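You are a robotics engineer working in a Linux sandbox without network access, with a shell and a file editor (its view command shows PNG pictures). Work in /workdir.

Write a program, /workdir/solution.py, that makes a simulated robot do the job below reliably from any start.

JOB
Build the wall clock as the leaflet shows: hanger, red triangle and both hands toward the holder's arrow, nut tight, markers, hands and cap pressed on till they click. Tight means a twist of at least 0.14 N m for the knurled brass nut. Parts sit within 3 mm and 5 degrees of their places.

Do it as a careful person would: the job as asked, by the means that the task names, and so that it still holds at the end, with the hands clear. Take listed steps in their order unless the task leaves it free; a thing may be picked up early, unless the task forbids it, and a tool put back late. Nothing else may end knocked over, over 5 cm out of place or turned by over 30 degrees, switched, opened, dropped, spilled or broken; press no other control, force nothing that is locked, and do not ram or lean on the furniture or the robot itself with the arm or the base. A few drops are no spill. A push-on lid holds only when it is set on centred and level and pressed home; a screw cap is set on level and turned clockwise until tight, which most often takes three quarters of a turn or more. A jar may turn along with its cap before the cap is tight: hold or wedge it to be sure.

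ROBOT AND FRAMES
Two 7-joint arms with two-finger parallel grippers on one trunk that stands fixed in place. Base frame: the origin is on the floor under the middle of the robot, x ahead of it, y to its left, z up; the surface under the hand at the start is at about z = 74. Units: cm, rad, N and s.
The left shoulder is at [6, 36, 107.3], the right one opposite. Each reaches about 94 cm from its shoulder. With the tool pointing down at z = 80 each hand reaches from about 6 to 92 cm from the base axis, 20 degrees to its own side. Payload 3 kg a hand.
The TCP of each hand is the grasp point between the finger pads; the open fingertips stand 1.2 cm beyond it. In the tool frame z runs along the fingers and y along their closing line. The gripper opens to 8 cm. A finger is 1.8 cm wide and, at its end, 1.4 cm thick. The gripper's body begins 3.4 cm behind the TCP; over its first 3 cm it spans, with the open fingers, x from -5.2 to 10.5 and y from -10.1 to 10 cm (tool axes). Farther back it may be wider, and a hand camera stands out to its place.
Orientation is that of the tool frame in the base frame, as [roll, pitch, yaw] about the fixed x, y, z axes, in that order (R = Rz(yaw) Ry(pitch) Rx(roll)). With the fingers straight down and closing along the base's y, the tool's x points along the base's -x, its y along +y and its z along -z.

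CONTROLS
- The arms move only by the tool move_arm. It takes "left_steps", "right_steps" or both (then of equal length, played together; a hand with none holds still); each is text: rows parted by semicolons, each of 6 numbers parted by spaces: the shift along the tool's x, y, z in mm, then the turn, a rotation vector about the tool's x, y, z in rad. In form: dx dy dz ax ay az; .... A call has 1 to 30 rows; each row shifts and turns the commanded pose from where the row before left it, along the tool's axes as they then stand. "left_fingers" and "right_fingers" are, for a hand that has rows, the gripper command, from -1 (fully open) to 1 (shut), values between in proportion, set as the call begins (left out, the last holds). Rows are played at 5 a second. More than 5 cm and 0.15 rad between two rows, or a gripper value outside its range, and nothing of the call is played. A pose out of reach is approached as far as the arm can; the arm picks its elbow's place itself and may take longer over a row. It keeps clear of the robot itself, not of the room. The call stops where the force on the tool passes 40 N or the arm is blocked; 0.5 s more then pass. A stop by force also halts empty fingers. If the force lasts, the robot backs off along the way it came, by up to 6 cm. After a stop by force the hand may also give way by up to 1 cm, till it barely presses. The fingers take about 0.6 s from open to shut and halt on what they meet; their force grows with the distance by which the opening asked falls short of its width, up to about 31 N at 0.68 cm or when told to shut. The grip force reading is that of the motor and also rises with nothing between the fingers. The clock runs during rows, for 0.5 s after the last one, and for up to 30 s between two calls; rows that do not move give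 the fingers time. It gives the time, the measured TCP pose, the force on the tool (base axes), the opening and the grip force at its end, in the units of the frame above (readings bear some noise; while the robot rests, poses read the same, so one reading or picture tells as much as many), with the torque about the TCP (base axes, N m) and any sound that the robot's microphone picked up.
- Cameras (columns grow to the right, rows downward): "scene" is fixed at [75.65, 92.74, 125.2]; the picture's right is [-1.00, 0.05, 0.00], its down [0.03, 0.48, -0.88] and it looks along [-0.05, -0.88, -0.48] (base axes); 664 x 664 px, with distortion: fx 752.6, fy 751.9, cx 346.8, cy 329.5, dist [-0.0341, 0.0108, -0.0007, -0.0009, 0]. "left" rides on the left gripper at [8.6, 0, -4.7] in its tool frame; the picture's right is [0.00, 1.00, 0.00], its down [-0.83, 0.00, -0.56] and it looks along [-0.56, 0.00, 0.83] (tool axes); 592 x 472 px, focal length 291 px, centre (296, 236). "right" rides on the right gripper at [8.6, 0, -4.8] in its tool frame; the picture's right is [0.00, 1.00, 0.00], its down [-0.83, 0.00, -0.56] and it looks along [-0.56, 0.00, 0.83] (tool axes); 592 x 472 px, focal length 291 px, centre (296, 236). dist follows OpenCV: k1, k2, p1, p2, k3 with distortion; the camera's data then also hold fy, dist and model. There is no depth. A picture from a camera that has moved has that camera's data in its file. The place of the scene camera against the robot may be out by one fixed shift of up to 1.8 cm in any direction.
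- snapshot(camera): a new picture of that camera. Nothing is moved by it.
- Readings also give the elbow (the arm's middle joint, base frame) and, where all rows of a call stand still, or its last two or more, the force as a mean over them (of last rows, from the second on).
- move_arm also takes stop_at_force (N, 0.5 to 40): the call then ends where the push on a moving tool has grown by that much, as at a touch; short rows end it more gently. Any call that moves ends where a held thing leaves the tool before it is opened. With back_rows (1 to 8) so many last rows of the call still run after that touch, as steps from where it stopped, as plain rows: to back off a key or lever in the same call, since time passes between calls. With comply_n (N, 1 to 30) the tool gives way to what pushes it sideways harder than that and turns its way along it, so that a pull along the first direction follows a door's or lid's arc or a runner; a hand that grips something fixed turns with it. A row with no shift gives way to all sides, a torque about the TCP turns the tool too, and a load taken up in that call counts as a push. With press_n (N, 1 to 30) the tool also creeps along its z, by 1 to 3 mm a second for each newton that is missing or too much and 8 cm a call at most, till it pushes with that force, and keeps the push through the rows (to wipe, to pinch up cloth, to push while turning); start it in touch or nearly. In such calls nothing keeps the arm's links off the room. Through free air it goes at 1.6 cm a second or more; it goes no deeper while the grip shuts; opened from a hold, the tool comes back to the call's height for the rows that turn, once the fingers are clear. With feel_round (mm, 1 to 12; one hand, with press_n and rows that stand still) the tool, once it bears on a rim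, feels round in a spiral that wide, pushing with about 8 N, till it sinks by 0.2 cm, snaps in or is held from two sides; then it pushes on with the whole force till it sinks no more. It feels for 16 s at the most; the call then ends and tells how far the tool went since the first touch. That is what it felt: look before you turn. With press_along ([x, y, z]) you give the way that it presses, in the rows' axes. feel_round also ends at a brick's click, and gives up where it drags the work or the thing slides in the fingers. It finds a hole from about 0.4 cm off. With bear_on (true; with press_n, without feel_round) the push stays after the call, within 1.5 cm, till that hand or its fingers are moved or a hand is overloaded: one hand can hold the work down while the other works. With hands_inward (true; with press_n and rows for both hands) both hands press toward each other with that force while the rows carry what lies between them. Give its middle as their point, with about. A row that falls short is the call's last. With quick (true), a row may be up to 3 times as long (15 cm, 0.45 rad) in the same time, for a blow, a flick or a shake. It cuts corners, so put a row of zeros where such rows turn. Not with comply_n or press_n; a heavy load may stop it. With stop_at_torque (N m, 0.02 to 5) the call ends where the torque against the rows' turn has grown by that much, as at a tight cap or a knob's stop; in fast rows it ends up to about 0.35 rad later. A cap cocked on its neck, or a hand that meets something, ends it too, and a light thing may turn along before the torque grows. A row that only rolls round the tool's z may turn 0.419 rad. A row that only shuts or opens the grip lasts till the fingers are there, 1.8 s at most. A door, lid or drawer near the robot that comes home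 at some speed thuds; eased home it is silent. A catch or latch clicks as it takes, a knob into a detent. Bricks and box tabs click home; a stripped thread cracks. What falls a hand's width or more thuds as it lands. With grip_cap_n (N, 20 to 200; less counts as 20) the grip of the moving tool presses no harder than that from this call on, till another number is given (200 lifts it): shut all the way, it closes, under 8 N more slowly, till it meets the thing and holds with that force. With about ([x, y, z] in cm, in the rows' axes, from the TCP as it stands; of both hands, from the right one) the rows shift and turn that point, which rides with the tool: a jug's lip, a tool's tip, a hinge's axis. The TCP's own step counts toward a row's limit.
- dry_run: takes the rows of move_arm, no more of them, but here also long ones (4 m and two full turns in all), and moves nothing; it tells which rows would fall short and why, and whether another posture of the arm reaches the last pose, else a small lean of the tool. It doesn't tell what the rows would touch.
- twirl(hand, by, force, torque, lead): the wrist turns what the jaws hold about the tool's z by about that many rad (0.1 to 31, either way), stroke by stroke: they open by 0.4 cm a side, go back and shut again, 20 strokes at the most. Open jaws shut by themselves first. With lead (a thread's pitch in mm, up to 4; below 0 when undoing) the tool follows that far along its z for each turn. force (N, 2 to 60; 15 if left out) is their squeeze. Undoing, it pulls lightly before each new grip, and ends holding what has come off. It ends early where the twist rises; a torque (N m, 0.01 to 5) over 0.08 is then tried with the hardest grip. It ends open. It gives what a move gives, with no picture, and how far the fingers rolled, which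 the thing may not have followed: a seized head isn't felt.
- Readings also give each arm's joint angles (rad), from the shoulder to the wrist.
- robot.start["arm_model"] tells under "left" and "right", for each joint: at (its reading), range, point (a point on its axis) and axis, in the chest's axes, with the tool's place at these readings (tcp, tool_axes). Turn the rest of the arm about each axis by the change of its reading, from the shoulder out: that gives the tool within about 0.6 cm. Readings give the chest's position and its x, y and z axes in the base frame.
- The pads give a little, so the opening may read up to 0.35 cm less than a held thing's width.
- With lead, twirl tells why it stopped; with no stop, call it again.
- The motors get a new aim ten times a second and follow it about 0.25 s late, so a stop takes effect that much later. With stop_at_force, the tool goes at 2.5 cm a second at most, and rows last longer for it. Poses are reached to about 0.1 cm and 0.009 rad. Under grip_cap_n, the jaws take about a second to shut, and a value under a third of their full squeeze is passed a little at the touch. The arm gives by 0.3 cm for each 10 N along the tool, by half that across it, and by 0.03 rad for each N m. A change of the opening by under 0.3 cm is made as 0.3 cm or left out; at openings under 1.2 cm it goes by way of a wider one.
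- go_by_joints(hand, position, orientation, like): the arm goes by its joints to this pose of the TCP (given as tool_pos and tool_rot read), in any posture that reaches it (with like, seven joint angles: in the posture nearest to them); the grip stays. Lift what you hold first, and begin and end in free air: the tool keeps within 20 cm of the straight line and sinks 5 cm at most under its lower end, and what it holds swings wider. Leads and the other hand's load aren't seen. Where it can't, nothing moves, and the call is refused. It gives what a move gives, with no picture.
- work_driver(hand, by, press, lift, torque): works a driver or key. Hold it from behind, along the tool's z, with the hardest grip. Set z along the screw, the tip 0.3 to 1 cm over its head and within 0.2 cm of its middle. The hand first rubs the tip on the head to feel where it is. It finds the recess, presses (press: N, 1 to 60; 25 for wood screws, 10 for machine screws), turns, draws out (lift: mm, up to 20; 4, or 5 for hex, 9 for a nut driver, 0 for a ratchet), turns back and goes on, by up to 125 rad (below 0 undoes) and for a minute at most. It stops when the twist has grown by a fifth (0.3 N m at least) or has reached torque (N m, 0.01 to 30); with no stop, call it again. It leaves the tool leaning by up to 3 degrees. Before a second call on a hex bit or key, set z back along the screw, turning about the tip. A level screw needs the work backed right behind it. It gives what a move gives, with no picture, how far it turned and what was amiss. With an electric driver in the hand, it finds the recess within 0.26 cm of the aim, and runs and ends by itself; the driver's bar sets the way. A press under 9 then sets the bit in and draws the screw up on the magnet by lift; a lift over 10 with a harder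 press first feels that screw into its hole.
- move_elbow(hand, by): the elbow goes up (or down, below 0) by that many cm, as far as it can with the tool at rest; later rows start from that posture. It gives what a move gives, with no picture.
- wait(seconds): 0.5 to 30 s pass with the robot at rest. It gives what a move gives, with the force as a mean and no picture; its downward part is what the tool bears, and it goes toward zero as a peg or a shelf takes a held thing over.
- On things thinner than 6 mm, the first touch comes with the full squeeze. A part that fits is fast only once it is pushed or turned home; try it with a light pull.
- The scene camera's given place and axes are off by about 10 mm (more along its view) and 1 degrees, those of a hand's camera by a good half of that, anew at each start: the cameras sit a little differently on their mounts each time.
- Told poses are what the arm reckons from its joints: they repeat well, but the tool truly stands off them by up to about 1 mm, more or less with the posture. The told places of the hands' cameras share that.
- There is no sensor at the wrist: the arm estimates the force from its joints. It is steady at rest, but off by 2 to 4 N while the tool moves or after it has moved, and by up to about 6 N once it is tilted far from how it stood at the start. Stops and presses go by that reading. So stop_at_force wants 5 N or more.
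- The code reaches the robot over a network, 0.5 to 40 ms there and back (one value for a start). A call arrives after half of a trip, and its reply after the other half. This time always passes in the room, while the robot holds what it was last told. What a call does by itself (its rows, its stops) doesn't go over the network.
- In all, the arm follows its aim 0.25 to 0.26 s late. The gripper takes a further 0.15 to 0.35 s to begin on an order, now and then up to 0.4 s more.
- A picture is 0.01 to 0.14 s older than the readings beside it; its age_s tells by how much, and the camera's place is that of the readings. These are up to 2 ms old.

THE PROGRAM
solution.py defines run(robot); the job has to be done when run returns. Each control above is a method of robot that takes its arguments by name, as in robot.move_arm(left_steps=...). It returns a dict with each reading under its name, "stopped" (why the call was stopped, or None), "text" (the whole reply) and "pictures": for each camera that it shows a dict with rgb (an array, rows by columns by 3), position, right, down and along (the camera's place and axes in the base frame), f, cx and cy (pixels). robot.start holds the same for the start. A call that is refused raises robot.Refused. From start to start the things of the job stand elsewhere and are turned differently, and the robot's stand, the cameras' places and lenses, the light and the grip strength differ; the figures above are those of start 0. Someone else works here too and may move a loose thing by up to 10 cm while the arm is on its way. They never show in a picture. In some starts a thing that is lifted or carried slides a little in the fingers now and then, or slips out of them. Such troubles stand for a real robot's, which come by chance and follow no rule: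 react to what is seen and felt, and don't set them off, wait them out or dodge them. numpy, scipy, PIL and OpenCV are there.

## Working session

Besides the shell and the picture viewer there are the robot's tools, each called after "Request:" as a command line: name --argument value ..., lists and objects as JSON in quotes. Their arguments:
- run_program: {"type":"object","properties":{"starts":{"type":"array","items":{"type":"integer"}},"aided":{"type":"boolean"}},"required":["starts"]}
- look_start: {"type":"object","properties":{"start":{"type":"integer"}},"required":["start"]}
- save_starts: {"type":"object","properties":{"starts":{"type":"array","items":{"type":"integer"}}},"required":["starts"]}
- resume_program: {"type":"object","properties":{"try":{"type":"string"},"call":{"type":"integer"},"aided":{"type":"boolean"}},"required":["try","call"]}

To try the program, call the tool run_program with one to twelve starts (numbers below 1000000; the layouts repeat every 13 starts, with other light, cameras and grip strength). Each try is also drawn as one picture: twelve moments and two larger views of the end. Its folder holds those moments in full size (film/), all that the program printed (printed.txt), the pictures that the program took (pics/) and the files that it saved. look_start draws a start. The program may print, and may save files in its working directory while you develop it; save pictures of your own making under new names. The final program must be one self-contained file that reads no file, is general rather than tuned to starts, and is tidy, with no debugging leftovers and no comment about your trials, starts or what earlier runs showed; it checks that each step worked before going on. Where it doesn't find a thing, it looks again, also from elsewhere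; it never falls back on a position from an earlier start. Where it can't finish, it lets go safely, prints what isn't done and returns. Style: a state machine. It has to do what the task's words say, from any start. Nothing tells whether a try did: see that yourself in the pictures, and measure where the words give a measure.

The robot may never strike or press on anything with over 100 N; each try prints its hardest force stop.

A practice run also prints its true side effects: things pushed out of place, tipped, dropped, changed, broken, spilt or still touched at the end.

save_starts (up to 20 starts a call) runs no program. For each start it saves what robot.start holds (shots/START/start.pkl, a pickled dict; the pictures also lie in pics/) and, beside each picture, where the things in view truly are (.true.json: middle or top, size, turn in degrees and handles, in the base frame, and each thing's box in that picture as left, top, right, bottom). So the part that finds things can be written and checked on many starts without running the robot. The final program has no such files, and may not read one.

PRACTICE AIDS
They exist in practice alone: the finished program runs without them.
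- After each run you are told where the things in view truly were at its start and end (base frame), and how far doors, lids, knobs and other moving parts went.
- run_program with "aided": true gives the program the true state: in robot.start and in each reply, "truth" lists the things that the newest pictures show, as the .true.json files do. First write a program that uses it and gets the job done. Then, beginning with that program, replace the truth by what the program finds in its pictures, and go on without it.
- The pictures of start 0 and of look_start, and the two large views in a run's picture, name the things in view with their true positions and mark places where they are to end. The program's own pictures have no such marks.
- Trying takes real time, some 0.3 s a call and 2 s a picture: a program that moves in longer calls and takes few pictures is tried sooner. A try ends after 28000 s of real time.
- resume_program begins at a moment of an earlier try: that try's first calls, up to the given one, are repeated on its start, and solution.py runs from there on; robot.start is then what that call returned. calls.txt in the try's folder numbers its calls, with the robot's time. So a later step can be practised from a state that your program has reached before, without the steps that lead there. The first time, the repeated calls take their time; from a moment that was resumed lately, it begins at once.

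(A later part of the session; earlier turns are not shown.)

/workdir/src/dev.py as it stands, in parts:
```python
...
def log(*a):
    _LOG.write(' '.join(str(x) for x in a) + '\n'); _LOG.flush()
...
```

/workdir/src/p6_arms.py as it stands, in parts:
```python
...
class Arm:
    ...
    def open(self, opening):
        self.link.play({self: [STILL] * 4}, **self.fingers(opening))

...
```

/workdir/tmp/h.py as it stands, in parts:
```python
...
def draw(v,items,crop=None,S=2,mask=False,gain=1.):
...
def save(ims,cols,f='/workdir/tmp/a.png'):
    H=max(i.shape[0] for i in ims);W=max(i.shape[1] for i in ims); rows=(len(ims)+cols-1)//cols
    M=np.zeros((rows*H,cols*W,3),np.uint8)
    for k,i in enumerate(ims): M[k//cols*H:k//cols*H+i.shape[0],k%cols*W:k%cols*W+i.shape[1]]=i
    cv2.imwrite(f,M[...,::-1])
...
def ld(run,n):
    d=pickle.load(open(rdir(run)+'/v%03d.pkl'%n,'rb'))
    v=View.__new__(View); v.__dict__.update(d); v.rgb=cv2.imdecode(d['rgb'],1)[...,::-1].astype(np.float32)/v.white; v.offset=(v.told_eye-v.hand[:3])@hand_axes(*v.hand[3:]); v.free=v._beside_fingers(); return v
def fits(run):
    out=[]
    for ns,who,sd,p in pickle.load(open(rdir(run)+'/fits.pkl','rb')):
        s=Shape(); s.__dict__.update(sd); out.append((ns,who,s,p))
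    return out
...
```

Request:
run_program --starts '[14,15,16,18,19]' --aided true

```text
start 14: the program ran to its end; ended at 1892 s after 1042 calls; force stops 0; side effects: none; picture: runs/033_start14/film.png
truly, at the start (base frame, cm): clock movement middle [87.0, 35.8, 77.4], turned -45.0 degrees; red rubber spacer middle [85.9, -9.3, 75.8], turned -97.0 degrees; blue resin dial middle [64.6, 37.0, 80.5], turned -92.0 degrees; steel washer middle [85.1, -15.3, 75.7], turned -97.0 degrees; knurled brass nut middle [84.4, -21.2, 75.2], turned -97.0 degrees; large gold marker middle [64.7, -8.1, 75.6], turned -85.0 degrees; large gold marker middle [65.0, -12.3, 75.6], turned -85.0 degrees; large gold marker middle [69.1, -7.8, 75.6], turned -85.0 degrees; large gold marker middle [69.4, -12.0, 75.6], turned -85.0 degrees; small white marker middle [65.4, -16.5, 75.6], turned -85.0 degrees; small white marker middle [65.7, -20.7, 75.6], turned -85.0 degrees; small white marker middle [66.0, -24.9, 75.6], turned -85.0 degrees; small white marker middle [66.4, -29.1, 75.6], turned -85.0 degrees; small white marker middle [69.7, -16.1, 75.6], turned -85.0 degrees; small white marker middle [70.1, -20.3, 75.6], turned -85.0 degrees; small white marker middle [70.4, -24.5, 75.6], turned -85.0 degrees
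truly, at the end (base frame, cm): clock movement middle [74.3, 15.0, 78.3], turned -90.0 degrees; blue resin dial middle [73.1, 15.0, 77.8], turned -90.0 degrees; knurled brass nut middle [73.1, 15.0, 78.9], turned -126.0 degrees; large gold marker middle [80.9, 15.0, 78.5], turned -60.0 degrees; large gold marker middle [73.2, 22.8, 78.5], turned -52.0 degrees; large gold marker middle [73.1, 7.2, 78.5], turned 44.0 degrees; large gold marker middle [65.3, 15.1, 78.5], turned -61.0 degrees; small white marker middle [79.9, 18.9, 78.5], turned -55.0 degrees; small white marker middle [79.9, 11.1, 78.5], turned -61.0 degrees; small white marker middle [77.0, 8.3, 78.5], turned -54.0 degrees; small white marker middle [66.4, 19.0, 78.5], turned -45.0 degrees; small white marker middle [77.0, 21.8, 78.5], turned -54.0 degrees; small white marker middle [69.2, 21.8, 78.5], turned -61.0 degrees; small white marker middle [69.2, 8.3, 78.5], turned -54.0 degrees; small white marker middle [66.4, 11.2, 78.5], turned 48.0 degrees; short hour hand middle [74.9, 14.9, 79.8], turned -92.0 degrees
gold marker: the left arm was stopped: stopped in row 5 (left hand): the held thing left the tool; the commanded pose is now the measured one
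white marker: the right arm was stopped: stopped in row 23 (right hand): the held thing left the tool; the commanded pose is now the measured one
white marker: the white marker is nowhere in sight
white marker: the left arm fell short
hour hand: the right arm was stopped: stopped in row 20 (right hand): the held thing left the tool; the commanded pose is now the measured one
hour hand: the hour hand is not on its seat
minute hand: the right arm was stopped: stopped in row 12 (right hand): the held thing left the tool; the commanded pose is now the measured one
minute hand: the minute hand can't be reached
minute hand: the minute hand can't be reached
minute hand: the minute hand can't be reached
minute hand: the minute hand can't be reached
minute hand: the minute hand can't be reached
minute hand: the minute hand can't be reached
minute hand: the minute hand can't be reached
minute hand: the minute hand can't be reached
minute hand: the minute hand can't be reached
not done: minute hand, cap, last inspection

start 15: the program ran to its end; ended at 1283 s after 795 calls; force stops 1, the hardest at 40 N; side effects: none; picture: runs/033_start15/film.png
truly, at the start (base frame, cm): clock movement middle [86.8, 37.9, 77.4], turned -18.0 degrees; red rubber spacer middle [84.8, -3.5, 75.8], turned -88.0 degrees; blue resin dial middle [66.9, 44.7, 80.5], turned -129.0 degrees; steel washer middle [85.0, -9.5, 75.7], turned -88.0 degrees; knurled brass nut middle [85.2, -15.5, 75.2], turned -88.0 degrees; large gold marker middle [60.4, -0.5, 75.6], turned -91.0 degrees; large gold marker middle [60.3, -4.7, 75.6], turned -91.0 degrees; large gold marker middle [64.8, -0.6, 75.6], turned -91.0 degrees; large gold marker middle [64.7, -4.8, 75.6], turned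 -91.0 degrees; small white marker middle [60.3, -8.9, 75.6], turned -91.0 degrees; small white marker middle [60.2, -13.1, 75.6], turned -91.0 degrees; small white marker middle [60.1, -17.3, 75.6], turned -91.0 degrees; small white marker middle [60.0, -21.5, 75.6], turned -91.0 degrees; small white marker middle [64.7, -9.0, 75.6], turned -91.0 degrees; small white marker middle [64.6, -13.2, 75.6], turned -91.0 degrees; small white marker middle [64.5, -17.4, 75.6], turned -91.0 degrees
truly, at the end (base frame, cm): blue resin dial middle [73.0, 14.9, 77.8], turned -91.0 degrees; knurled brass nut middle [73.1, 14.9, 78.9], turned -75.0 degrees; large gold marker middle [80.8, 14.7, 78.5], turned -74.0 degrees; large gold marker middle [72.8, 7.1, 78.5], turned -86.0 degrees; large gold marker middle [73.2, 22.7, 78.5], turned -71.0 degrees; large gold marker middle [65.2, 15.0, 78.5], turned -77.0 degrees; small white marker middle [79.8, 18.6, 78.5], turned -58.0 degrees; small white marker middle [79.7, 10.8, 78.5], turned -65.0 degrees; small white marker middle [76.8, 8.0, 78.5], turned -72.0 degrees; small white marker middle [66.3, 18.9, 78.5], turned -65.0 degrees; small white marker middle [77.0, 21.5, 78.5], turned -71.0 degrees; small white marker middle [69.2, 21.7, 78.5], turned -58.0 degrees; small white marker middle [69.0, 8.2, 78.5], turned -67.0 degrees; small white marker middle [66.2, 11.1, 78.5], turned -66.0 degrees; short hour hand middle [74.9, 14.9, 79.8], turned -91.0 degrees; long minute hand middle [75.9, 14.9, 80.7], turned -90.0 degrees
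dial: the hands were stopped: stopped in row 5 (right hand): the force on the tool passed its limit at 40 N (the readings are from after the stop); th
nut: the nut is no longer where it was
nut: the right arm fell short
white marker: the right arm was stopped: stopped in row 12 (right hand): the held thing left the tool; the commanded pose is now the measured one
white marker: the white marker is no longer where it was
the clock is built

start 16: the program ran to its end; ended at 1468 s after 916 calls; force stops 1, the hardest at 40 N; side effects: none; picture: runs/033_start16/film.png
truly, at the start (base frame, cm): clock movement middle [81.7, 41.7, 77.4], turned -7.0 degrees; red rubber spacer middle [84.6, -0.6, 75.8], turned -93.0 degrees; blue resin dial middle [61.0, 40.0, 80.5], turned -135.0 degrees; steel washer middle [84.2, -6.6, 75.7], turned -93.0 degrees; knurled brass nut middle [83.9, -12.6, 75.2], turned -93.0 degrees; large gold marker middle [65.1, -1.4, 75.6], turned -102.0 degrees; large gold marker middle [64.2, -5.5, 75.6], turned -102.0 degrees; large gold marker middle [69.4, -2.3, 75.6], turned -102.0 degrees; large gold marker middle [68.5, -6.4, 75.6], turned -102.0 degrees; small white marker middle [63.4, -9.6, 75.6], turned -102.0 degrees; small white marker middle [62.5, -13.7, 75.6], turned -102.0 degrees; small white marker middle [61.6, -17.8, 75.6], turned -102.0 degrees; small white marker middle [60.8, -21.9, 75.6], turned -102.0 degrees; small white marker middle [67.7, -10.5, 75.6], turned -102.0 degrees; small white marker middle [66.8, -14.6, 75.6], turned -102.0 degrees; small white marker middle [65.9, -18.7, 75.6], turned -102.0 degrees
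truly, at the end (base frame, cm): clock movement middle [74.1, 14.9, 78.3], turned -90.0 degrees; blue resin dial middle [72.9, 14.9, 77.8], turned -91.0 degrees; knurled brass nut middle [72.9, 14.9, 78.9], turned -108.0 degrees; large gold marker middle [80.7, 14.7, 78.5], turned -90.0 degrees; large gold marker middle [72.8, 7.1, 78.5], turned -101.0 degrees; large gold marker middle [73.1, 22.7, 78.5], turned -70.0 degrees; large gold marker middle [65.1, 15.0, 78.5], turned -78.0 degrees; small white marker middle [79.8, 18.6, 78.6], turned -73.0 degrees; small white marker middle [79.6, 10.9, 78.6], turned -78.0 degrees; small white marker middle [76.7, 8.0, 78.6], turned -88.0 degrees; small white marker middle [66.2, 18.9, 78.6], turned -76.0 degrees; small white marker middle [76.9, 21.6, 78.6], turned -71.0 degrees; small white marker middle [69.2, 21.7, 78.6], turned -77.0 degrees; small white marker middle [69.0, 8.2, 78.6], turned -84.0 degrees; small white marker middle [67.2, -30.2, 74.6], turned -125.0 degrees; short hour hand middle [79.0, -1.1, 75.2], turned 177.0 degrees
white marker: the white marker does not go on
white marker: the white marker does not go on
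white marker: the white marker does not go on
white marker: the white marker is nowhere in sight
white marker: the white marker is not in the fingers
not done: white marker, pressing the white markers, hour hand, minute hand, cap, last inspection

start 18: the program ran to its end; ended at 1101 s after 687 calls; force stops 0; side effects: none; picture: runs/033_start18/film.png
truly, at the start (base frame, cm): clock movement middle [86.9, 34.6, 77.4], turned -16.0 degrees; red rubber spacer middle [84.6, -5.6, 75.8], turned -91.0 degrees; blue resin dial middle [64.2, 39.2, 80.5], turned -129.0 degrees; steel washer middle [84.5, -11.6, 75.7], turned -91.0 degrees; knurled brass nut middle [84.5, -17.6, 75.2], turned -91.0 degrees; large gold marker middle [59.1, -1.3, 75.6], turned -87.0 degrees; large gold marker middle [59.3, -5.5, 75.6], turned -87.0 degrees; large gold marker middle [63.5, -1.1, 75.6], turned -87.0 degrees; large gold marker middle [63.7, -5.3, 75.6], turned -87.0 degrees; small white marker middle [59.5, -9.7, 75.6], turned -87.0 degrees; small white marker middle [59.8, -13.9, 75.6], turned -87.0 degrees; small white marker middle [60.0, -18.1, 75.6], turned -87.0 degrees; small white marker middle [60.2, -22.3, 75.6], turned -87.0 degrees; small white marker middle [63.9, -9.5, 75.6], turned -87.0 degrees; small white marker middle [64.1, -13.7, 75.6], turned -87.0 degrees; small white marker middle [64.4, -17.9, 75.6], turned -87.0 degrees
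truly, at the end (base frame, cm): blue resin dial middle [73.0, 14.9, 77.8], turned -91.0 degrees; knurled brass nut middle [73.1, 15.0, 78.9], turned -124.0 degrees; large gold marker middle [80.8, 14.8, 78.5], turned -59.0 degrees; large gold marker middle [72.9, 7.1, 78.5], turned -86.0 degrees; large gold marker middle [73.2, 22.7, 78.5], turned -69.0 degrees; large gold marker middle [65.2, 15.1, 78.5], turned -78.0 degrees; small white marker middle [79.9, 18.7, 78.5], turned -58.0 degrees; small white marker middle [79.7, 10.9, 78.5], turned -63.0 degrees; small white marker middle [76.8, 8.1, 78.5], turned -71.0 degrees; small white marker middle [66.3, 18.9, 78.5], turned -61.0 degrees; small white marker middle [77.1, 21.6, 78.5], turned -55.0 degrees; small white marker middle [69.3, 21.7, 78.5], turned -60.0 degrees; small white marker middle [69.0, 8.2, 78.5], turned -67.0 degrees; small white marker middle [66.2, 11.1, 78.5], turned -67.0 degrees; short hour hand middle [74.9, 14.9, 79.8], turned -91.0 degrees; long minute hand middle [75.9, 14.9, 80.7], turned -91.0 degrees
the clock is built

start 19: the program ran to its end; ended at 1969 s after 1123 calls; force stops 1, the hardest at 40 N; side effects: none; picture: runs/033_start19/film.png
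truly, at the start (base frame, cm): clock movement middle [88.9, 35.9, 77.4], turned -14.0 degrees; red rubber spacer middle [81.8, -10.6, 75.8], turned -93.0 degrees; blue resin dial middle [62.0, 43.3, 80.5], turned -105.0 degrees; steel washer middle [81.5, -16.6, 75.7], turned -93.0 degrees; knurled brass nut middle [81.2, -22.6, 75.2], turned -93.0 degrees; large gold marker middle [59.7, -4.2, 75.6], turned -83.0 degrees; large gold marker middle [60.2, -8.4, 75.6], turned -83.0 degrees; large gold marker middle [64.1, -3.7, 75.6], turned -83.0 degrees; large gold marker middle [64.6, -7.9, 75.6], turned -83.0 degrees; small white marker middle [60.7, -12.6, 75.6], turned -83.0 degrees; small white marker middle [61.2, -16.8, 75.6], turned -83.0 degrees; small white marker middle [61.7, -20.9, 75.6], turned -83.0 degrees; small white marker middle [62.1, -25.1, 75.6], turned -83.0 degrees; small white marker middle [65.1, -12.1, 75.6], turned -83.0 degrees; small white marker middle [65.5, -16.3, 75.6], turned -83.0 degrees; small white marker middle [66.0, -20.4, 75.6], turned -83.0 degrees
truly, at the end (base frame, cm): clock movement middle [74.2, 14.9, 78.3], turned -91.0 degrees; blue resin dial middle [72.9, 14.9, 77.8], turned -92.0 degrees; knurled brass nut middle [73.0, 15.0, 78.9], turned -98.0 degrees; large gold marker middle [80.7, 14.7, 78.5], turned -60.0 degrees; large gold marker middle [72.7, 7.1, 78.5], turned -71.0 degrees; large gold marker middle [73.2, 22.7, 78.5], turned -56.0 degrees; large gold marker middle [65.2, 15.2, 78.5], turned -63.0 degrees; small white marker middle [72.1, 33.1, 74.7], turned 28.0 degrees; small white marker middle [79.6, 10.8, 78.6], turned -64.0 degrees; small white marker middle [76.6, 8.1, 78.6], turned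 -73.0 degrees; small white marker middle [66.3, 19.1, 78.6], turned -48.0 degrees; small white marker middle [77.1, 21.5, 78.6], turned -57.0 degrees; small white marker middle [69.3, 21.8, 78.6], turned -62.0 degrees; small white marker middle [68.8, 8.4, 78.6], turned -69.0 degrees; small white marker middle [66.1, 11.3, 78.6], turned -24.0 degrees; short hour hand middle [76.2, -11.2, 75.2], turned 177.0 degrees
red spacer: the right arm was stopped: stopped in row 7 (right hand): the held thing left the tool; the commanded pose is now the measured one
aligning the dial: the left arm fell short
aligning the dial: the left arm fell short
white marker: the right arm was stopped: stopped in row 15 (right hand): the held thing left the tool; the commanded pose is now the measured one
white marker: it is not down in its hole
white marker: the white marker can't be reached
white marker: the white marker is nowhere in sight
white marker: the white marker is nowhere in sight
not done: white marker, pressing the white markers, hour hand, minute hand, cap, last inspection
```

```bash
cd /workdir; cat > tmp/lg.sh <<'EOF'
#!/bin/bash
# lg.sh dir from to : condensed log
sed -n "$2,$3p" /workdir/runs/$1/log.txt | grep -v "^      err\|LOOK\|SCAN find_stray \[[0-9]*\] \|FIT sight\|FIT find_board\|dry_run" | cut -c1-${4:-190}
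EOF
chmod +x tmp/lg.sh; grep -n "STATE\|PRINT" runs/033_start14/log.txt | awk 'NR>25' | cut -c1-110 | grep -v "pick_part\|fit_part\|check_part"
```

```text
322:STATE run_down_nut running the nut down call 176 t 287.9
369:STATE check_dial aligning the dial call 214 t 391.4
373:STATE turn_dial aligning the dial call 216 t 393.1
403:STATE check_dial aligning the dial call 232 t 422.6
408:STATE tighten_nut tightening the nut call 235 t 429.5
461:STATE find_part gold marker call 282 t 506.7
476:STATE carry_part gold marker call 291 t 522.6
510:STATE find_part gold marker call 305 t 539.4
524:STATE carry_part gold marker call 313 t 550.4
527:PRINT gold marker: the left arm was stopped: stopped in row 5 (left hand): the held thing left the tool; t
528:STATE recover gold marker call 315 t 551.8
530:STATE find_part gold marker call 316 t 553.7
589:STATE carry_part gold marker call 345 t 609.5
632:STATE find_part gold marker call 364 t 632.0
648:STATE carry_part gold marker call 373 t 650.7
674:STATE find_part gold marker call 383 t 664.9
690:STATE carry_part gold marker call 392 t 681.2
732:STATE press_markers pressing the gold markers call 410 t 702.0
772:STATE find_part white marker call 444 t 760.0
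786:STATE carry_part white marker call 452 t 771.1
812:STATE find_part white marker call 462 t 784.9
827:STATE carry_part white marker call 470 t 796.3
853:STATE find_part white marker call 480 t 810.3
867:STATE carry_part white marker call 488 t 822.0
909:STATE find_part white marker call 506 t 843.4
925:STATE carry_part white marker call 515 t 859.6
951:STATE find_part white marker call 525 t 874.3
965:STATE carry_part white marker call 533 t 885.9
991:STATE find_part white marker call 543 t 899.3
1005:STATE carry_part white marker call 551 t 910.8
1031:STATE find_part white marker call 561 t 924.0
1045:STATE carry_part white marker call 569 t 935.2
1072:STATE find_part white marker call 580 t 950.5
1086:STATE carry_part white marker call 588 t 962.5
1089:PRINT white marker: the right arm was stopped: stopped in row 23 (right hand): the held thing left the to
1090:STATE recover white marker call 590 t 967.4
1092:STATE find_part white marker call 591 t 969.3
1538:PRINT white marker: the white marker is nowhere in sight
1539:STATE recover white marker call 758 t 1299.9
1540:STATE find_part white marker call 758 t 1299.9
1577:PRINT white marker: the left arm fell short
1578:STATE recover white marker call 769 t 1327.2
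1582:STATE find_part white marker call 772 t 1335.0
1631:STATE carry_part white marker call 792 t 1364.8
1655:STATE press_markers pressing the white markers call 803 t 1378.5
1727:STATE find_part hour hand call 865 t 1484.5
1742:STATE carry_part hour hand call 874 t 1501.4
1745:PRINT hour hand: the right arm was stopped: stopped in row 20 (right hand): the held thing left the tool;
1746:STATE recover hour hand call 876 t 1505.8
1760:PRINT hour hand: the hour hand is not on its seat
1761:STATE recover hour hand call 882 t 1512.9
1762:STATE find_part hour hand call 882 t 1512.9
1824:STATE carry_part hour hand call 931 t 1671.6
1859:STATE find_part minute hand call 949 t 1696.3
1874:STATE carry_part minute hand call 958 t 1713.1
1877:PRINT minute hand: the right arm was stopped: stopped in row 12 (right hand): the held thing left the too
1878:STATE recover minute hand call 960 t 1716.1
1880:STATE find_part minute hand call 961 t 1718.0
1929:PRINT minute hand: the minute hand can't be reached
1930:STATE recover minute hand call 973 t 1742.5
1931:STATE find_part minute hand call 973 t 1742.5
1970:PRINT minute hand: the minute hand can't be reached
1971:STATE recover minute hand call 981 t 1759.3
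1972:STATE find_part minute hand call 981 t 1759.3
2014:PRINT minute hand: the minute hand can't be reached
2015:STATE recover minute hand call 989 t 1776.4
2016:STATE find_part minute hand call 989 t 1776.4
2062:PRINT minute hand: the minute hand can't be reached
2063:STATE recover minute hand call 1001 t 1800.8
2064:STATE find_part minute hand call 1001 t 1800.8
2105:PRINT minute hand: the minute hand can't be reached
2106:STATE recover minute hand call 1009 t 1817.8
2107:STATE find_part minute hand call 1009 t 1817.8
2147:PRINT minute hand: the minute hand can't be reached
2148:STATE recover minute hand call 1017 t 1835.4
2149:STATE find_part minute hand call 1017 t 1835.4
2190:PRINT minute hand: the minute hand can't be reached
2191:STATE recover minute hand call 1025 t 1852.7
2192:STATE find_part minute hand call 1025 t 1852.7
2233:PRINT minute hand: the minute hand can't be reached
2234:STATE recover minute hand call 1033 t 1869.9
2235:STATE find_part minute hand call 1033 t 1869.9
2276:PRINT minute hand: the minute hand can't be reached
2277:STATE recover minute hand call 1041 t 1887.5
2279:PRINT not done: minute hand, cap, last inspection
```

```bash
cd /workdir && tmp/lg.sh 033_start14 510 592 200; echo ......; tmp/lg.sh 033_start14 1086 1160 170
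```

```text
STATE find_part gold marker call 305 t 539.4
   GRASP left [ 69.13  -7.74   3.08 -40.45  20.05  -0.  ] lean after 0.35 w 1.9 3.2 [0. 0. 2.] cpu 0.9
STATE pick_part gold marker call 306 t 539.4
   #307 l 11 [69.16 -7.75  8.11] F [-1.   0.   2.2] tz 0.08 op 3.24 0.1 left=0.2
   FIT pick_part [86] [ 69.08  -7.79   1.43   0.     0.   -85.45] d [-0.05 -0.05 -0.    0.    0.    0.  ] 0.81 T marker [69.1, -7.8, 75.6] -85.0 0
   #309 l 5 [69.06 -7.81  5.07] F [-1.6  0.7  1. ] tz -0.01 op 3.24 0.0
   FIT pick_part [86, 87] [ 69.09  -7.78   1.44   0.     0.   -85.45] d [0.01 0.01 0.01 0.   0.   0.  ] 0.81 T marker [69.1, -7.8, 75.6] -85.0 0
   #311 l 6 [69.11 -7.82  3.12] F [-1.9 -0.4  2.3] tz -0.01 op 3.24 0.1 stop_at_force=12
   #312 l 8 [69.11 -7.81  3.09] F [-2.4 -0.3  1.4] tz -0.06 op 1.76 43.1 grip_cap_n=200 left=1.0
   #313 l 4 [69.08 -7.76  5.14] F [-1.3  0.   2.2] tz -0.18 op 1.76 43.1
STATE carry_part gold marker call 313 t 550.4
   #315 l 25 [70.04 -1.25  5.37] F [-1.2  0.3  0. ] tz 0.03 op 0.0 29.5 STOP stopped in row 5 (left hand): the held thing left the tool; the commanded pose is now the measured one
PRINT gold marker: the left arm was stopped: stopped in row 5 (left hand): the held thing left the tool; the commanded pose is now the measured one
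STATE recover gold marker call 315 t 551.8
   #316 l 7 [69.05 -0.54 12.62] F [-1.5  0.6  0.2] tz 0.02 op 0.0 29.5
STATE find_part gold marker call 316 t 553.7
   #317 l 20 [49.91 50.06 27.94] F [ 1.2 -0.8  1.5] tz 0.04 op 0.0 29.8
   #318 r 15 [61.56 -9.9  35.26] F [ 2.1 -2.4  0.3] tz 0.06 op 8.0 0.1 right=-1.0
   MOVED large gold marker [69.5, -4.6, 74.8] -80.0 30
   #320 r 9 [63.47 -4.71 17.21] F [-0.1 -1.6 -0.2] tz -0.06 op 8.0 0.2 right=-1.0
   #322 r 7 [65.6  -6.62  8.11] F [ 0.2  0.4 -0.5] tz -0.1 op 8.0 0.1 right=-1.0
   #324 r 13 [69.21 -4.32  9.49] F [ 0.6  0.9 -1. ] tz -0.01 op 8.0 0.2 right=-1.0
   SCAN find_stray [90, 91] [ 69.46  -4.67   1.    -0.   179.94   0.  ] 0.55 T marker [69.5, -4.6, 74.8] -80.0 30
   SCAN find_stray [90, 91] [ 69.52  -4.73   2.4   -0.   179.94   0.  ] 0.40 T marker [69.5, -4.6, 74.8] -80.0 30
   MEAS [90, 91] [ 69.49  -4.65   1.    -0.   179.94   0.  ] d [0.03 0.02 0.   0.   0.   0.  ] 0.45 T marker [69.5, -4.6, 74.8] -80.0 30
   #326 r 13 [ 62.34 -10.73  17.24] F [ 1.3 -1.5 -0.4] tz 0.12 op 8.0 0.0 right=-1.0
   #328 r 7 [65.4  -6.88  9.29] F [ 0.4 -2.6 -0.2] tz 0.03 op 8.0 0.1 right=-1.0
   #330 r 13 [68.99 -4.75 10.59] F [ 2.1 -0.6 -0.2] tz 0.32 op 8.0 0.0 right=-1.0
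   SCAN find_stray [93, 94] [ 69.49  -4.62   1.    -0.   179.94   0.  ] 0.55 T marker [69.5, -4.6, 74.8] -80.0 30
   SCAN find_stray [93, 94] [ 69.49  -4.75   2.4   -0.   179.94   0.  ] 0.42 T marker [69.5, -4.6, 74.8] -80.0 30
   MEAS [93, 94] [ 69.49  -4.67   1.    -0.   179.94   0.  ] d [ 0.   -0.04  0.    0.    0.    0.  ] 0.55 T marker [69.5, -4.6, 74.8] -80.0 30
   #332 r 13 [63.45 -4.71 17.21] F [ 0.4 -1.9 -0.8] tz 0.0 op 8.0 0.1 right=-1.0
   #334 r 7 [65.68 -6.59  8.15] F [ 1.  -1.9 -0.3] tz 0.13 op 8.0 0.0 right=-1.0
   #336 r 13 [69.21 -4.36  9.39] F [ 1.5 -0.1  0. ] tz 0.08 op 8.0 0.1 right=-1.0
   SCAN find_stray [96, 97] [ 69.56  -4.34   0.63  40.9   -5.38 -97.5 ] 0.56 T marker [69.5, -4.6, 74.8] -80.0 30
   SCAN find_stray [96, 97] [ 69.51  -4.73   2.4   -0.   179.94   0.  ] 0.41 T marker [69.5, -4.6, 74.8] -80.0 30
   MEAS [96, 97] [ 69.55  -4.54   0.69  30.28  -1.73 -97.5 ] d [ -0.01  -0.2    0.07 -10.62   3.66   0.  ] 0.77 T marker [69.5, -4.6, 74.8] -80.0 30
   GRASP right [ 69.52  -4.99   1.83 -93.26 -10.28   0.  ] lean after 0.35 w 1.9 3.2 [0. 0. 2.] cpu 1.3
STATE pick_part gold marker call 338 t 596.5
   #339 r 16 [69.57 -4.95  6.83] F [-0.5  0.9 -0.4] tz 0.07 op 3.2 0.0 right=0.2
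   FIT pick_part [98] [ 69.52  -4.48   0.69  30.28  -1.73 -97.5 ] d [-0.02  0.06 -0.    0.    0.    0.  ] 0.74 T marker [69.5, -4.6, 74.8] -80.0 30
   #341 r 5 [69.52 -4.82  3.86] F [1.5 0.2 0.8] tz 0.23 op 3.2 0.0
   FIT pick_part [98, 99] [ 69.53  -4.49   0.71  30.28  -1.73 -97.5 ] d [ 0.01 -0.01  0.02  0.    0.    0.  ] 0.66 T marker [69.5, -4.6, 74.8] -80.0 30
   #343 r 7 [69.63 -4.9   1.87] F [ 0.6  1.  -1.5] tz 0.28 op 3.2 0.0 stop_at_force=12
   #344 r 8 [69.63 -4.9   1.87] F [ 0.7  1.1 -0.8] tz 0.28 op 1.79 43.5 grip_cap_n=200 right=1.0
   #345 r 4 [69.62 -4.85  3.86] F [ 0.  -0.1 -0.3] tz -0.12 op 1.79 43.2
STATE carry_part gold marker call 345 t 609.5
   #347 r 23 [72.76  7.12  8.39] F [ 0.8 -0.6 -2.3] tz -0.06 op 1.76 42.8
......
STATE carry_part white marker call 588 t 962.5
   #590 r 28 [66.95  6.31  8.66] F [0.3 0.4 0. ] tz -0.05 op 0.0 32.3 STOP stopped in row 23 (right hand): the held thing left the tool; the commanded pose is now the mea
PRINT white marker: the right arm was stopped: stopped in row 23 (right hand): the held thing left the tool; the commanded pose is now the measured one
STATE recover white marker call 590 t 967.4
   #591 r 7 [65.91  5.66 15.92] F [ 1.4 -1.4  0.7] tz -0.03 op 0.0 32.8
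STATE find_part white marker call 591 t 969.3
   #592 r 11 [61.55 -9.93 35.28] F [ 0.6 -2.4 -0.9] tz 0.13 op 8.0 0.0 right=-1.0
   #594 r 15 [ 50.13 -49.88  27.93] F [ 0.7  0.  -1.2] tz 0.0 op 8.0 0.1
   #595 l 15 [60.11  9.56 17.14] F [-1.6 -0.9  0.6] tz 0.01 op 8.0 0.1 left=-1.0
   #597 l 9 [63.6  -1.07  6.6 ] F [-0.9 -0.5  1.6] tz 0.04 op 8.0 0.0 left=-1.0
   #599 l 14 [66.54 -3.64  7.96] F [0.4 0.1 1.9] tz -0.03 op 8.0 0.0 left=-1.0
   SCAN find_stray [159, 160] [67.15 -3.34  0.    0.    0.    0.  ] 0.50 
   MEAS [159, 160] [67.17 -3.27  0.    0.    0.    0.  ] d [0.02 0.06 0.   0.   0.   0.  ] 0.48 
   #601 l 11 [60.05 18.61 11.59] F [-0.8  0.2  1.3] tz 0.0 op 8.0 0.0 left=-1.0
   #603 l 13 [63.8  16.68 12.95] F [-0.6 -0.1  1.3] tz 0.24 op 8.0 0.1 left=-1.0
   SCAN find_stray [161, 162] [  63.24   19.02    1.45   54.79  -71.4  -142.5 ] 0.04 
   SCAN find_stray [161, 162] [ 64.52  17.48   5.05 -77.94  45.    60.  ] 0.24 T marker [65.3, 15.2, 78.5] -61.0 0
   #605 l 13 [66.83 14.47 11.65] F [-1.1 -0.2  0.6] tz 0.11 op 8.0 0.0 left=-1.0
   #607 l 13 [70.3  12.59 12.96] F [-0.2  0.2 -0.1] tz -0.1 op 8.0 0.1 left=-1.0
   SCAN find_stray [163, 164] [69.47 11.42  0.8   0.    0.    0.  ] 0.00 
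   SCAN find_stray [163, 164] [69.47 11.42  1.6   0.    0.    0.  ] 0.00 
   SCAN find_stray [163, 164] [69.47 11.41  2.8   0.    0.    0.  ] 0.00 
   SCAN find_stray [163, 164] [ 72.03  13.48   5.05  45.    77.94 -30.  ] 0.21 T nut [73.1, 15.0, 78.9] -126.0 0
   #609 l 17 [49.98 50.   27.86] F [-0.3  1.   2.7] tz -0.2 op 8.0 0.1
   #610 r 11 [ 63.52 -29.44  17.21] F [-0.1 -1.4 -0.4] tz -0.02 op 8.0 0.1 right=-1.0
   #612 r 9 [ 63.35 -40.82   7.11] F [ 1.1 -2.3  1.9] tz 0.16 op 8.0 0.0 right=-1.0
   #614 r 14 [ 67.52 -40.55   8.38] F [ 0.2 -0.6 -1.1] tz 0.15 op 8.0 0.0 right=-1.0
   SCAN find_stray [166, 167] [  68.09  -41.05    1.03 -107.28   82.32   52.5 ] 0.22 
   #616 r 15 [ 70.15 -29.16   8.01] F [ 0.8 -3.4 -1. ] tz 0.13 op 8.0 0.1 right=-1.0
```

```bash
cd /workdir && tmp/lg.sh 033_start14 1540 1635 170; echo ......; tmp/lg.sh 033_start14 1742 1930 170
```

```text
STATE find_part white marker call 758 t 1299.9
   #759 l 11 [50.1  50.17 28.03] F [ 0.1 -1.2  1.1] tz -0.12 op 8.0 0.1
   #760 r 15 [61.58 -9.96 35.36] F [-0.3 -0.9 -0.4] tz 0.05 op 8.0 0.0 right=-1.0
   #762 r 15 [ 50.01 -49.88  27.93] F [ 1.5  1.1 -0.5] tz 0.13 op 8.0 0.0
   #763 l 15 [60.22  9.53 17.3 ] F [-1.8 -0.1 -0.1] tz 0.02 op 8.0 0.1 left=-1.0
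   #765 l 9 [63.34 -0.59  7.24] F [-2.4  0.8  0.2] tz 0.12 op 8.0 0.0 left=-1.0
   #767 l 14 [66.25 -2.91  8.57] F [-1.4 -0.9  1.9] tz 0.15 op 8.0 0.0 left=-1.0
   SCAN find_stray [238, 239] [ 67.19  -3.34   1.    -0.   179.94   0.  ] 0.52 
   MEAS [238, 239] [ 67.24  -3.25   1.    -0.   179.94   0.  ] d [0.05 0.09 0.   0.   0.   0.  ] 0.62 
   #769 l 21 [66.26 -2.92  8.57] F [-1.3 -1.   1.9] tz 0.15 op 8.0 0.1 SHORT left hand out of reach, approached as far as the arm can: row 1 (row 1: joint 1, 2 at its end
PRINT white marker: the left arm fell short
STATE recover white marker call 769 t 1327.2
   #770 l 7 [65.95 -3.04 16.12] F [1.1 0.  0.4] tz -0.06 op 8.0 0.2
   #771 l 2 [65.95 -3.04 16.11] F [1.  0.  0.4] tz -0.06 op 8.0 0.1
   #772 go_by_joints None
STATE find_part white marker call 772 t 1335.0
   #773 l 9 [49.91 49.93 28.01] F [-0.5 -0.2  1.1] tz -0.08 op 8.0 0.1
   #774 r 15 [ 61.57 -10.08  35.26] F [ 1.7 -2.8 -1.1] tz 0.03 op 8.0 0.0 right=-1.0
   #776 r 9 [60.7  -6.7  17.23] F [ 0.7 -1.   0.4] tz -0.16 op 8.0 0.0 right=-1.0
   #778 r 8 [63.44 -5.21  6.59] F [-0.1 -0.8 -1. ] tz -0.03 op 8.0 0.2 right=-1.0
   #780 r 14 [66.66 -2.78  7.87] F [1.  0.5 0.2] tz -0.01 op 8.0 0.1 right=-1.0
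   SCAN find_stray [242, 243] [ 67.22  -2.84   0.65  89.23  11.75 -82.5 ] 0.56 
   MEAS [242, 243] [ 67.19  -2.88   0.65  89.23  11.75 -82.5 ] d [-0.02 -0.04  0.    0.    0.    0.  ] 0.74 
   GRASP right [ 67.31  -3.77   1.37 -82.5  -21.82   0.  ] lean after 1.19 w 1.3 2.6 [0. 0. 2.] cpu 0.6
STATE pick_part white marker call 785 t 1353.1
   #786 r 15 [67.39 -3.68  6.3 ] F [1.7 0.5 0.8] tz 0.09 op 2.57 0.0 right=0.35
   FIT pick_part [244] [ 67.17  -2.91   0.66  89.23  11.75 -82.5 ] d [-0.03 -0.04  0.01  0.    0.    0.  ] 0.88 
   #788 r 4 [67.3  -3.73  3.41] F [-0.2  1.1 -1.4] tz -0.03 op 2.57 0.0
   FIT pick_part [244, 245] [ 67.18  -2.93   0.68  89.23  11.75 -82.5 ] d [ 0.01 -0.01  0.02  0.    0.    0.  ] 0.81 
   #790 r 7 [67.43 -3.72  1.49] F [-0.5  1.4  2.8] tz 0.19 op 2.57 0.6 stop_at_force=12
   #791 r 8 [67.43 -3.73  1.49] F [-1.   0.6  2.3] tz 0.07 op 1.17 43.2 grip_cap_n=200 right=1.0
   #792 r 4 [67.38 -3.74  3.39] F [-0.4  0.5  0.3] tz -0.11 op 1.17 43.1
STATE carry_part white marker call 792 t 1364.8
   #795 r 25 [65.62 11.01  8.06] F [ 1.1 -3.   1.1] tz -0.05 op 1.17 43.3
......
STATE carry_part hour hand call 874 t 1501.4
   #876 r 21 [72.94 15.12 11.13] F [ 0.7 -0.4 -0.8] tz 0.02 op 0.0 33.7 STOP stopped in row 20 (right hand): the held thing left the tool; the commanded pose is now the m
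PRINT hour hand: the right arm was stopped: stopped in row 20 (right hand): the held thing left the tool; the commanded pose is now the measured one
STATE recover hour hand call 876 t 1505.8
   #877 r 4 [72.94 15.1  15.15] F [ 0.3 -0.4 -0.3] tz -0.13 op 0.0 33.1
STATE check_part hour hand call 877 t 1507.1
   SCAN find_on_seat [252] [73.17 14.99  5.61  0.    0.   -6.97] 0.11 T dial [73.1, 15.0, 77.8] -90.0 0
   FIT find_on_seat [252] [73.14 14.95  5.71  1.77 -2.55 -9.03] d [-0.03 -0.05  0.1   1.77 -2.55 -2.06] 0.46 T dial [73.1, 15.0, 77.8] -90.0 0
   #879 r 7 [69.67 12.34 13.68] F [ 0.5 -1.1 -1.2] tz -0.14 op 8.0 0.0 right=-1.0
   #881 r 13 [70.01 12.66 14.85] F [ 1.1 -0.6 -0.3] tz 0.03 op 8.0 0.0 right=-1.0
   SCAN find_on_seat [253, 254] [73.18 14.93  5.93  0.    0.   -5.81] 0.05 T dial [73.1, 15.0, 77.8] -90.0 0
   FIT find_on_seat [253, 254] [73.12 14.94  5.75 -0.93 -1.91 -7.68] d [-0.07  0.01 -0.18 -0.93 -1.91 -1.87] 0.36 T dial [73.1, 15.0, 77.8] -90.0 0
PRINT hour hand: the hour hand is not on its seat
STATE recover hour hand call 882 t 1512.9
STATE find_part hour hand call 882 t 1512.9
   #883 r 12 [61.47 -9.81 35.26] F [ 1.9 -2.1  0.2] tz -0.03 op 8.0 0.1 right=-1.0
   #885 r 15 [ 50.07 -49.93  27.96] F [-0.3 -1.  -0.8] tz 0.08 op 8.0 0.0
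   #886 l 14 [65.9  17.18 17.24] F [-2.5 -0.4 -0.1] tz 0.05 op 8.0 0.1 left=-1.0
   #888 l 5 [65.81 17.3  17.24] F [-1.7  0.   0.6] tz 0.06 op 8.0 0.1 left=-1.0
   #890 l 5 [65.94 17.27 17.22] F [-1.3 -0.1  0.7] tz 0.09 op 8.0 0.2 left=-1.0
   #892 l 14 [50.01 50.03 27.99] F [-0.8 -0.5  0.7] tz -0.05 op 8.0 0.0
   #893 r 15 [ 74.98 -19.61  17.32] F [ 0.4 -1.5 -0.1] tz -0.11 op 8.0 0.1 right=-1.0
   #895 r 15 [ 50.07 -49.87  27.92] F [0.  0.4 0.6] tz -0.07 op 8.0 0.1
   #896 l 15 [55.55  7.71 17.24] F [-0.8 -0.1  1.6] tz 0.01 op 8.0 0.0 left=-1.0
   #898 l 9 [75.01  6.88 17.37] F [-1.9  0.6  1. ] tz 0.0 op 8.0 0.0 left=-1.0
   #900 l 17 [50.11 50.01 28.08] F [-0.6  0.8  0.2] tz -0.07 op 8.0 0.1
   #901 r 12 [ 55.   -20.24  17.18] F [ 1.9 -1.5 -0.6] tz -0.02 op 8.0 0.1 right=-1.0
   #903 r 9 [ 74.7  -19.69  17.26] F [-0.4 -1.5 -0.5] tz 0.02 op 8.0 0.0 right=-1.0
   #905 r 15 [ 50.07 -49.76  28.01] F [ 0.9  0.5 -0.1] tz 0.09 op 8.0 0.0
   #906 l 11 [54.5  27.32 17.21] F [-2.4  0.3  0.7] tz 0.08 op 8.0 0.1 left=-1.0
   #908 l 10 [74.67 26.97 17.25] F [-2.   0.1 -0.1] tz -0.01 op 8.0 0.1 left=-1.0
   #910 l 13 [49.85 49.96 27.91] F [-0.6  1.1  1.3] tz 0.09 op 8.0 0.1
   #911 r 10 [ 54.55 -39.32  17.28] F [ 1.3 -3.2 -0.7] tz 0.06 op 8.0 0.1 right=-1.0
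   #913 r 10 [ 74.58 -39.49  17.21] F [ 0.  -2.3 -1.6] tz -0.04 op 8.0 0.0 right=-1.0
   #915 r 12 [ 50.17 -49.88  28.12] F [0.1 0.4 1. ] tz 0.0 op 8.0 0.0
   #916 l 10 [54.68 46.44 17.28] F [-1.5  0.9 -0.5] tz -0.14 op 8.0 0.1 left=-1.0
   #918 l 9 [74.58 46.8  17.27] F [-0.5 -0.1  0.2] tz -0.22 op 8.0 0.0 left=-1.0
   #920 l 6 [76.3  43.06 14.84] F [-0.9 -0.5  0.8] tz 0.02 op 8.0 0.0 left=-1.0
   #922 l 13 [82.32 45.88 15.25] F [-0.3 -0.5  0.5] tz -0.15 op 8.0 0.0 left=-1.0
   SCAN find_stray [270, 271] [ 80.81  43.64   0.     0.     0.   116.31] 0.72 
   SCAN measure [270, 271] [ 80.81  43.64   0.     0.     0.   116.31] 0.73 
   MEAS [270, 271] [ 80.79  43.64   0.     0.     0.   117.47] d [-0.01 -0.    0.    0.    0.    1.16] 0.96 
   GRASP left [80.79 43.64  1.52 87.47 20.05 -0.  ] lean after 0.35 w 1.4 2.7 [0. 0. 2.] cpu 0.5
STATE pick_part hour hand call 924 t 1659.8
   #925 l 10 [80.83 43.65  6.57] F [ 0.3 -0.5  2. ] tz 0.1 op 2.73 0.1 left=0.32
   FIT pick_part [272] [ 80.8   43.61   0.     0.     0.   117.64] d [ 0.   -0.02  0.    0.    0.    0.17] 0.97 
   #927 l 5 [80.8  43.69  3.45] F [ 0.8 -1.4  1.8] tz 0.16 op 2.73 0.0
   FIT pick_part [272, 273] [ 80.79  43.61   0.01   0.     0.   117.62] d [-0.   -0.    0.01  0.    0.   -0.02] 0.96 
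   #929 l 6 [80.75 43.54  1.59] F [-0.4 -0.4  0.9] tz 0.05 op 2.73 0.1 stop_at_force=12
   #930 l 8 [80.76 43.54  1.62] F [-0.1 -0.3  0.7] tz 0.06 op 1.21 43.3 grip_cap_n=200 left=1.0
   #931 l 4 [80.76 43.5   3.58] F [0.5 0.2 0. ] tz -0.11 op 1.21 42.9
STATE carry_part hour hand call 931 t 1671.6
   #933 l 24 [73.2  15.05 11.31] F [-1.6 -0.4  0.6] tz -0.04 op 1.21 43.1
   SCAN measure [274] [73.26 14.9   9.7   0.37  0.18  0.19] 0.53 T dial [73.1, 15.0, 77.8] -90.0 0
   MEAS [274] [73.27 14.96  9.7   0.37  0.18 -1.43] d [ 0.01 -0.06  0.    0.    0.   -1.62] 0.90 T dial [73.1, 15.0, 77.8] -90.0 0
   #935 l 4 [73.07 15.09  9.64] F [-1.5 -0.1  1.2] tz 0.08 op 1.21 43.6
   SCAN measure [275] [73.08 14.99  8.04 -0.1  -0.07  1.85] 0.54 T dial [73.1, 15.0, 77.8] -90.0 0
   MEAS [275] [73.11 15.    8.04 -0.1  -0.07 -0.67] d [-0.03  0.01  0.    0.    0.   -0.22] 0.86 T dial [73.1, 15.0, 77.8] -90.0 0
   #937 l 3 [73.04 15.11  9.56] F [-0.7 -0.4 -0.1] tz 0.13 op 1.21 43.1
STATE fit_part hour hand call 937 t 1679.9
   #938 l 22 [73.04 15.06  7.12] F [-0.9 -1.3  2.1] tz 0.02 op 1.21 42.9 stop_at_force=6
   SCAN measure [276] [73.54 15.4   5.53  6.43 12.03 -6.64] 0.28 T dial [73.1, 15.0, 77.8] -90.0 0
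   MEAS [276] [73.13 15.01  5.52 -0.1  -0.08  0.03] d [ 0.05  0.04  0.    0.    0.   -0.22] 0.76 T dial [73.1, 15.0, 77.8] -90.0 0
   #940 l 3 [73.04 15.06  7.07] F [-3.2  0.6  7.8] tz -0.03 op 1.21 42.9
   #941 l 3 [73.04 15.06  7.06] F [-4.4  0.9 10.2] tz -0.03 op 1.21 43.0
   #942 l 3 [73.05 15.06  7.05] F [-5.9  1.4 13.7] tz -0.03 op 1.21 43.6
   #943 l 3 [73.05 15.06  7.05] F [-6.8  1.7 15.6] tz -0.03 op 1.21 43.0
   #944 l 3 [72.99 15.06  6.93] F [-9.6  1.9 17.1] tz 0.01 op 1.21 43.1 HEARD snap
   #945 l 3 [73.   15.06  6.93] F [-4.   0.4  5.9] tz 0.01 op 1.21 42.8
   #946 l 3 [73.   15.06  6.93] F [-1.5 -0.4  3.4] tz 0.01 op 1.21 42.9
   #947 l 4 [73.02 15.06  6.86] F [-1.5 -0.8  1.9] tz 0.05 op 2.3 0.1 left=0.43
   #948 l 5 [73.04 15.05 11.53] F [-0.7 -0.4  1.1] tz -0.03 op 2.3 0.0
STATE check_part hour hand call 948 t 1696.3
   SCAN find_on_seat [277] [73.1  14.87  5.44  0.    0.   -2.33] 0.57 T dial [73.1, 15.0, 77.8] -90.0 0
   FIT find_on_seat [277] [73.12 14.93  5.56 -0.46  2.62 -0.95] d [ 0.03  0.06  0.12 -0.46  2.62  1.38] 0.88 T dial [73.1, 15.0, 77.8] -90.0 0
STATE find_part minute hand call 949 t 1696.3
   #950 l 18 [50.08 49.93 28.19] F [-0.7  0.1  0.7] tz -0.08 op 2.3 0.1
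   GRASP right [ 79.25 -18.48   2.35 -52.21  20.05  -0.  ] lean after 0.35 w 1.4 2.7 [0. 0. 2.] cpu 0.6
STATE pick_part minute hand call 951 t 1701.1
   #952 r 17 [ 79.23 -18.37   7.32] F [ 1.6 -0.4  0.2] tz 0.19 op 2.69 0.0 right=0.32
   FIT pick_part [278] [ 79.13 -18.5    0.82   0.     0.   262.68] d [-0.12 -0.01 -0.    0.    0.   -0.11] 0.96 
   #954 r 4 [ 79.2  -18.38   4.33] F [ 0.5 -0.7 -0.9] tz 0.19 op 2.69 0.1
   FIT pick_part [278, 279] [ 79.14 -18.5    0.82   0.     0.   262.7 ] d [ 0.   -0.   -0.01  0.    0.    0.03] 0.95 
   #956 r 7 [ 79.21 -18.4    2.31] F [ 0.8 -1.7 -0.1] tz 0.26 op 2.69 0.0 stop_at_force=12
   #957 r 8 [ 79.2  -18.4    2.31] F [ 0.8 -1.8 -0.2] tz 0.27 op 1.29 43.1 grip_cap_n=200 right=1.0
   #958 r 4 [ 79.21 -18.41   4.34] F [ 0.8 -1.2 -0.8] tz -0.05 op 1.29 43.0
STATE carry_part minute hand call 958 t 1713.1
   #960 r 25 [76.21 -2.04  7.77] F [ 0.4 -0.2 -1. ] tz 0.06 op 0.0 32.5 STOP stopped in row 12 (right hand): the held thing left the tool; the commanded pose is now the m
PRINT minute hand: the right arm was stopped: stopped in row 12 (right hand): the held thing left the tool; the commanded pose is now the measured one
STATE recover minute hand call 960 t 1716.1
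   #961 r 7 [74.99 -1.96 15.04] F [ 1.1 -1.9  0.3] tz -0.04 op 0.0 33.4
STATE find_part minute hand call 961 t 1718.0
   #962 r 11 [61.55 -9.83 35.3 ] F [ 0.7 -1.7 -0.8] tz -0.01 op 8.0 0.0 right=-1.0
   #964 r 10 [69.42 -5.33 17.18] F [ 0.7 -1.4 -0.4] tz 0.02 op 8.0 0.1 right=-1.0
   #966 r 6 [67.95  0.99 18.75] F [ 0.4 -1.2 -0.1] tz -0.07 op 8.0 0.0 right=-1.0
   #968 r 13 [76.2   1.69 18.61] F [-0.2 -0.2 -0.8] tz 0.03 op 8.0 0.0 right=-1.0
   SCAN find_stray [282, 283] [ 71.12   3.89   0.7   83.15 -34.44 157.5 ] 0.43 
   SCAN find_stray [282, 283] [ 73.29   2.83   1.5   89.23 -11.75 172.5 ] 0.41 
   SCAN measure [282, 283] [  70.75    3.7     0.7    83.15  -34.44 -168.12] 0.39 
   MEAS [282, 283] [ 71.96   4.13   1.29  73.05 -37.53 151.43] d [  0.84   0.25   0.59 -10.1   -3.08  -6.07] 0.43 
   #970 r 12 [ 67.25 -12.14  18.67] F [ 0.8  0.3 -0.2] tz -0.03 op 8.0 0.1 right=-1.0
   #972 r 13 [ 75.48 -12.89  18.67] F [ 1.3 -0.3 -0.5] tz -0.08 op 8.0 0.1 right=-1.0
   SCAN find_stray [284, 285] [ 71.53 -12.04   0.7  -11.75  89.23 -82.5 ] 0.32 
   SCAN find_stray [284, 285] [ 71.41 -11.88   2.1  -11.75  89.23 -82.5 ] 0.31 
   SCAN measure [284, 285] [ 71.53 -12.13   0.7  -11.75  89.23 -57.29] 0.34 
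   MEAS [284, 285] [ 71.02 -11.88   0.84  -7.49  90.06 -88.39] d [-0.51  0.16  0.14  4.25  0.83 -5.89] 0.61 
PRINT minute hand: the minute hand can't be reached
STATE recover minute hand call 973 t 1742.5
```

```bash
cd /workdir && cat > tmp/cv.py <<'EOF'
# cv.py run cols S r x y z views... : crops about a place, with the last fit overlaid unless suffix n
exec(open('/workdir/tmp/h.py').read())
run,cols,S,r=sys.argv[1],int(sys.argv[2]),float(sys.argv[3]),int(sys.argv[4]); P=np.array(sys.argv[5:8],float)
try: F=fits(run)
except Exception: F=[]
ims=[]
for a in sys.argv[8:]:
    n=int(a.rstrip('nm')); v=ld(run,n)
    it=[(s,p) for ns,who,s,p in F if n in ns][-1:]
    ims.append(draw(v,[] if a[-1] in 'nm' else it,crop=(P,r) if r else None,S=S,mask=a[-1]=='m'))
save(ims,cols)
EOF
python tmp/cv.py 33.14 4 2.5 70 67.2 -3 0.6 158n 159n 160n 238n 239n 242 243 244; cp tmp/a.png tmp/b.png; python tmp/cv.py 33.14 3 0.9 0 0 0 0 280n 281n 282n 283n 284n 285n
```

```text
(no output)
```

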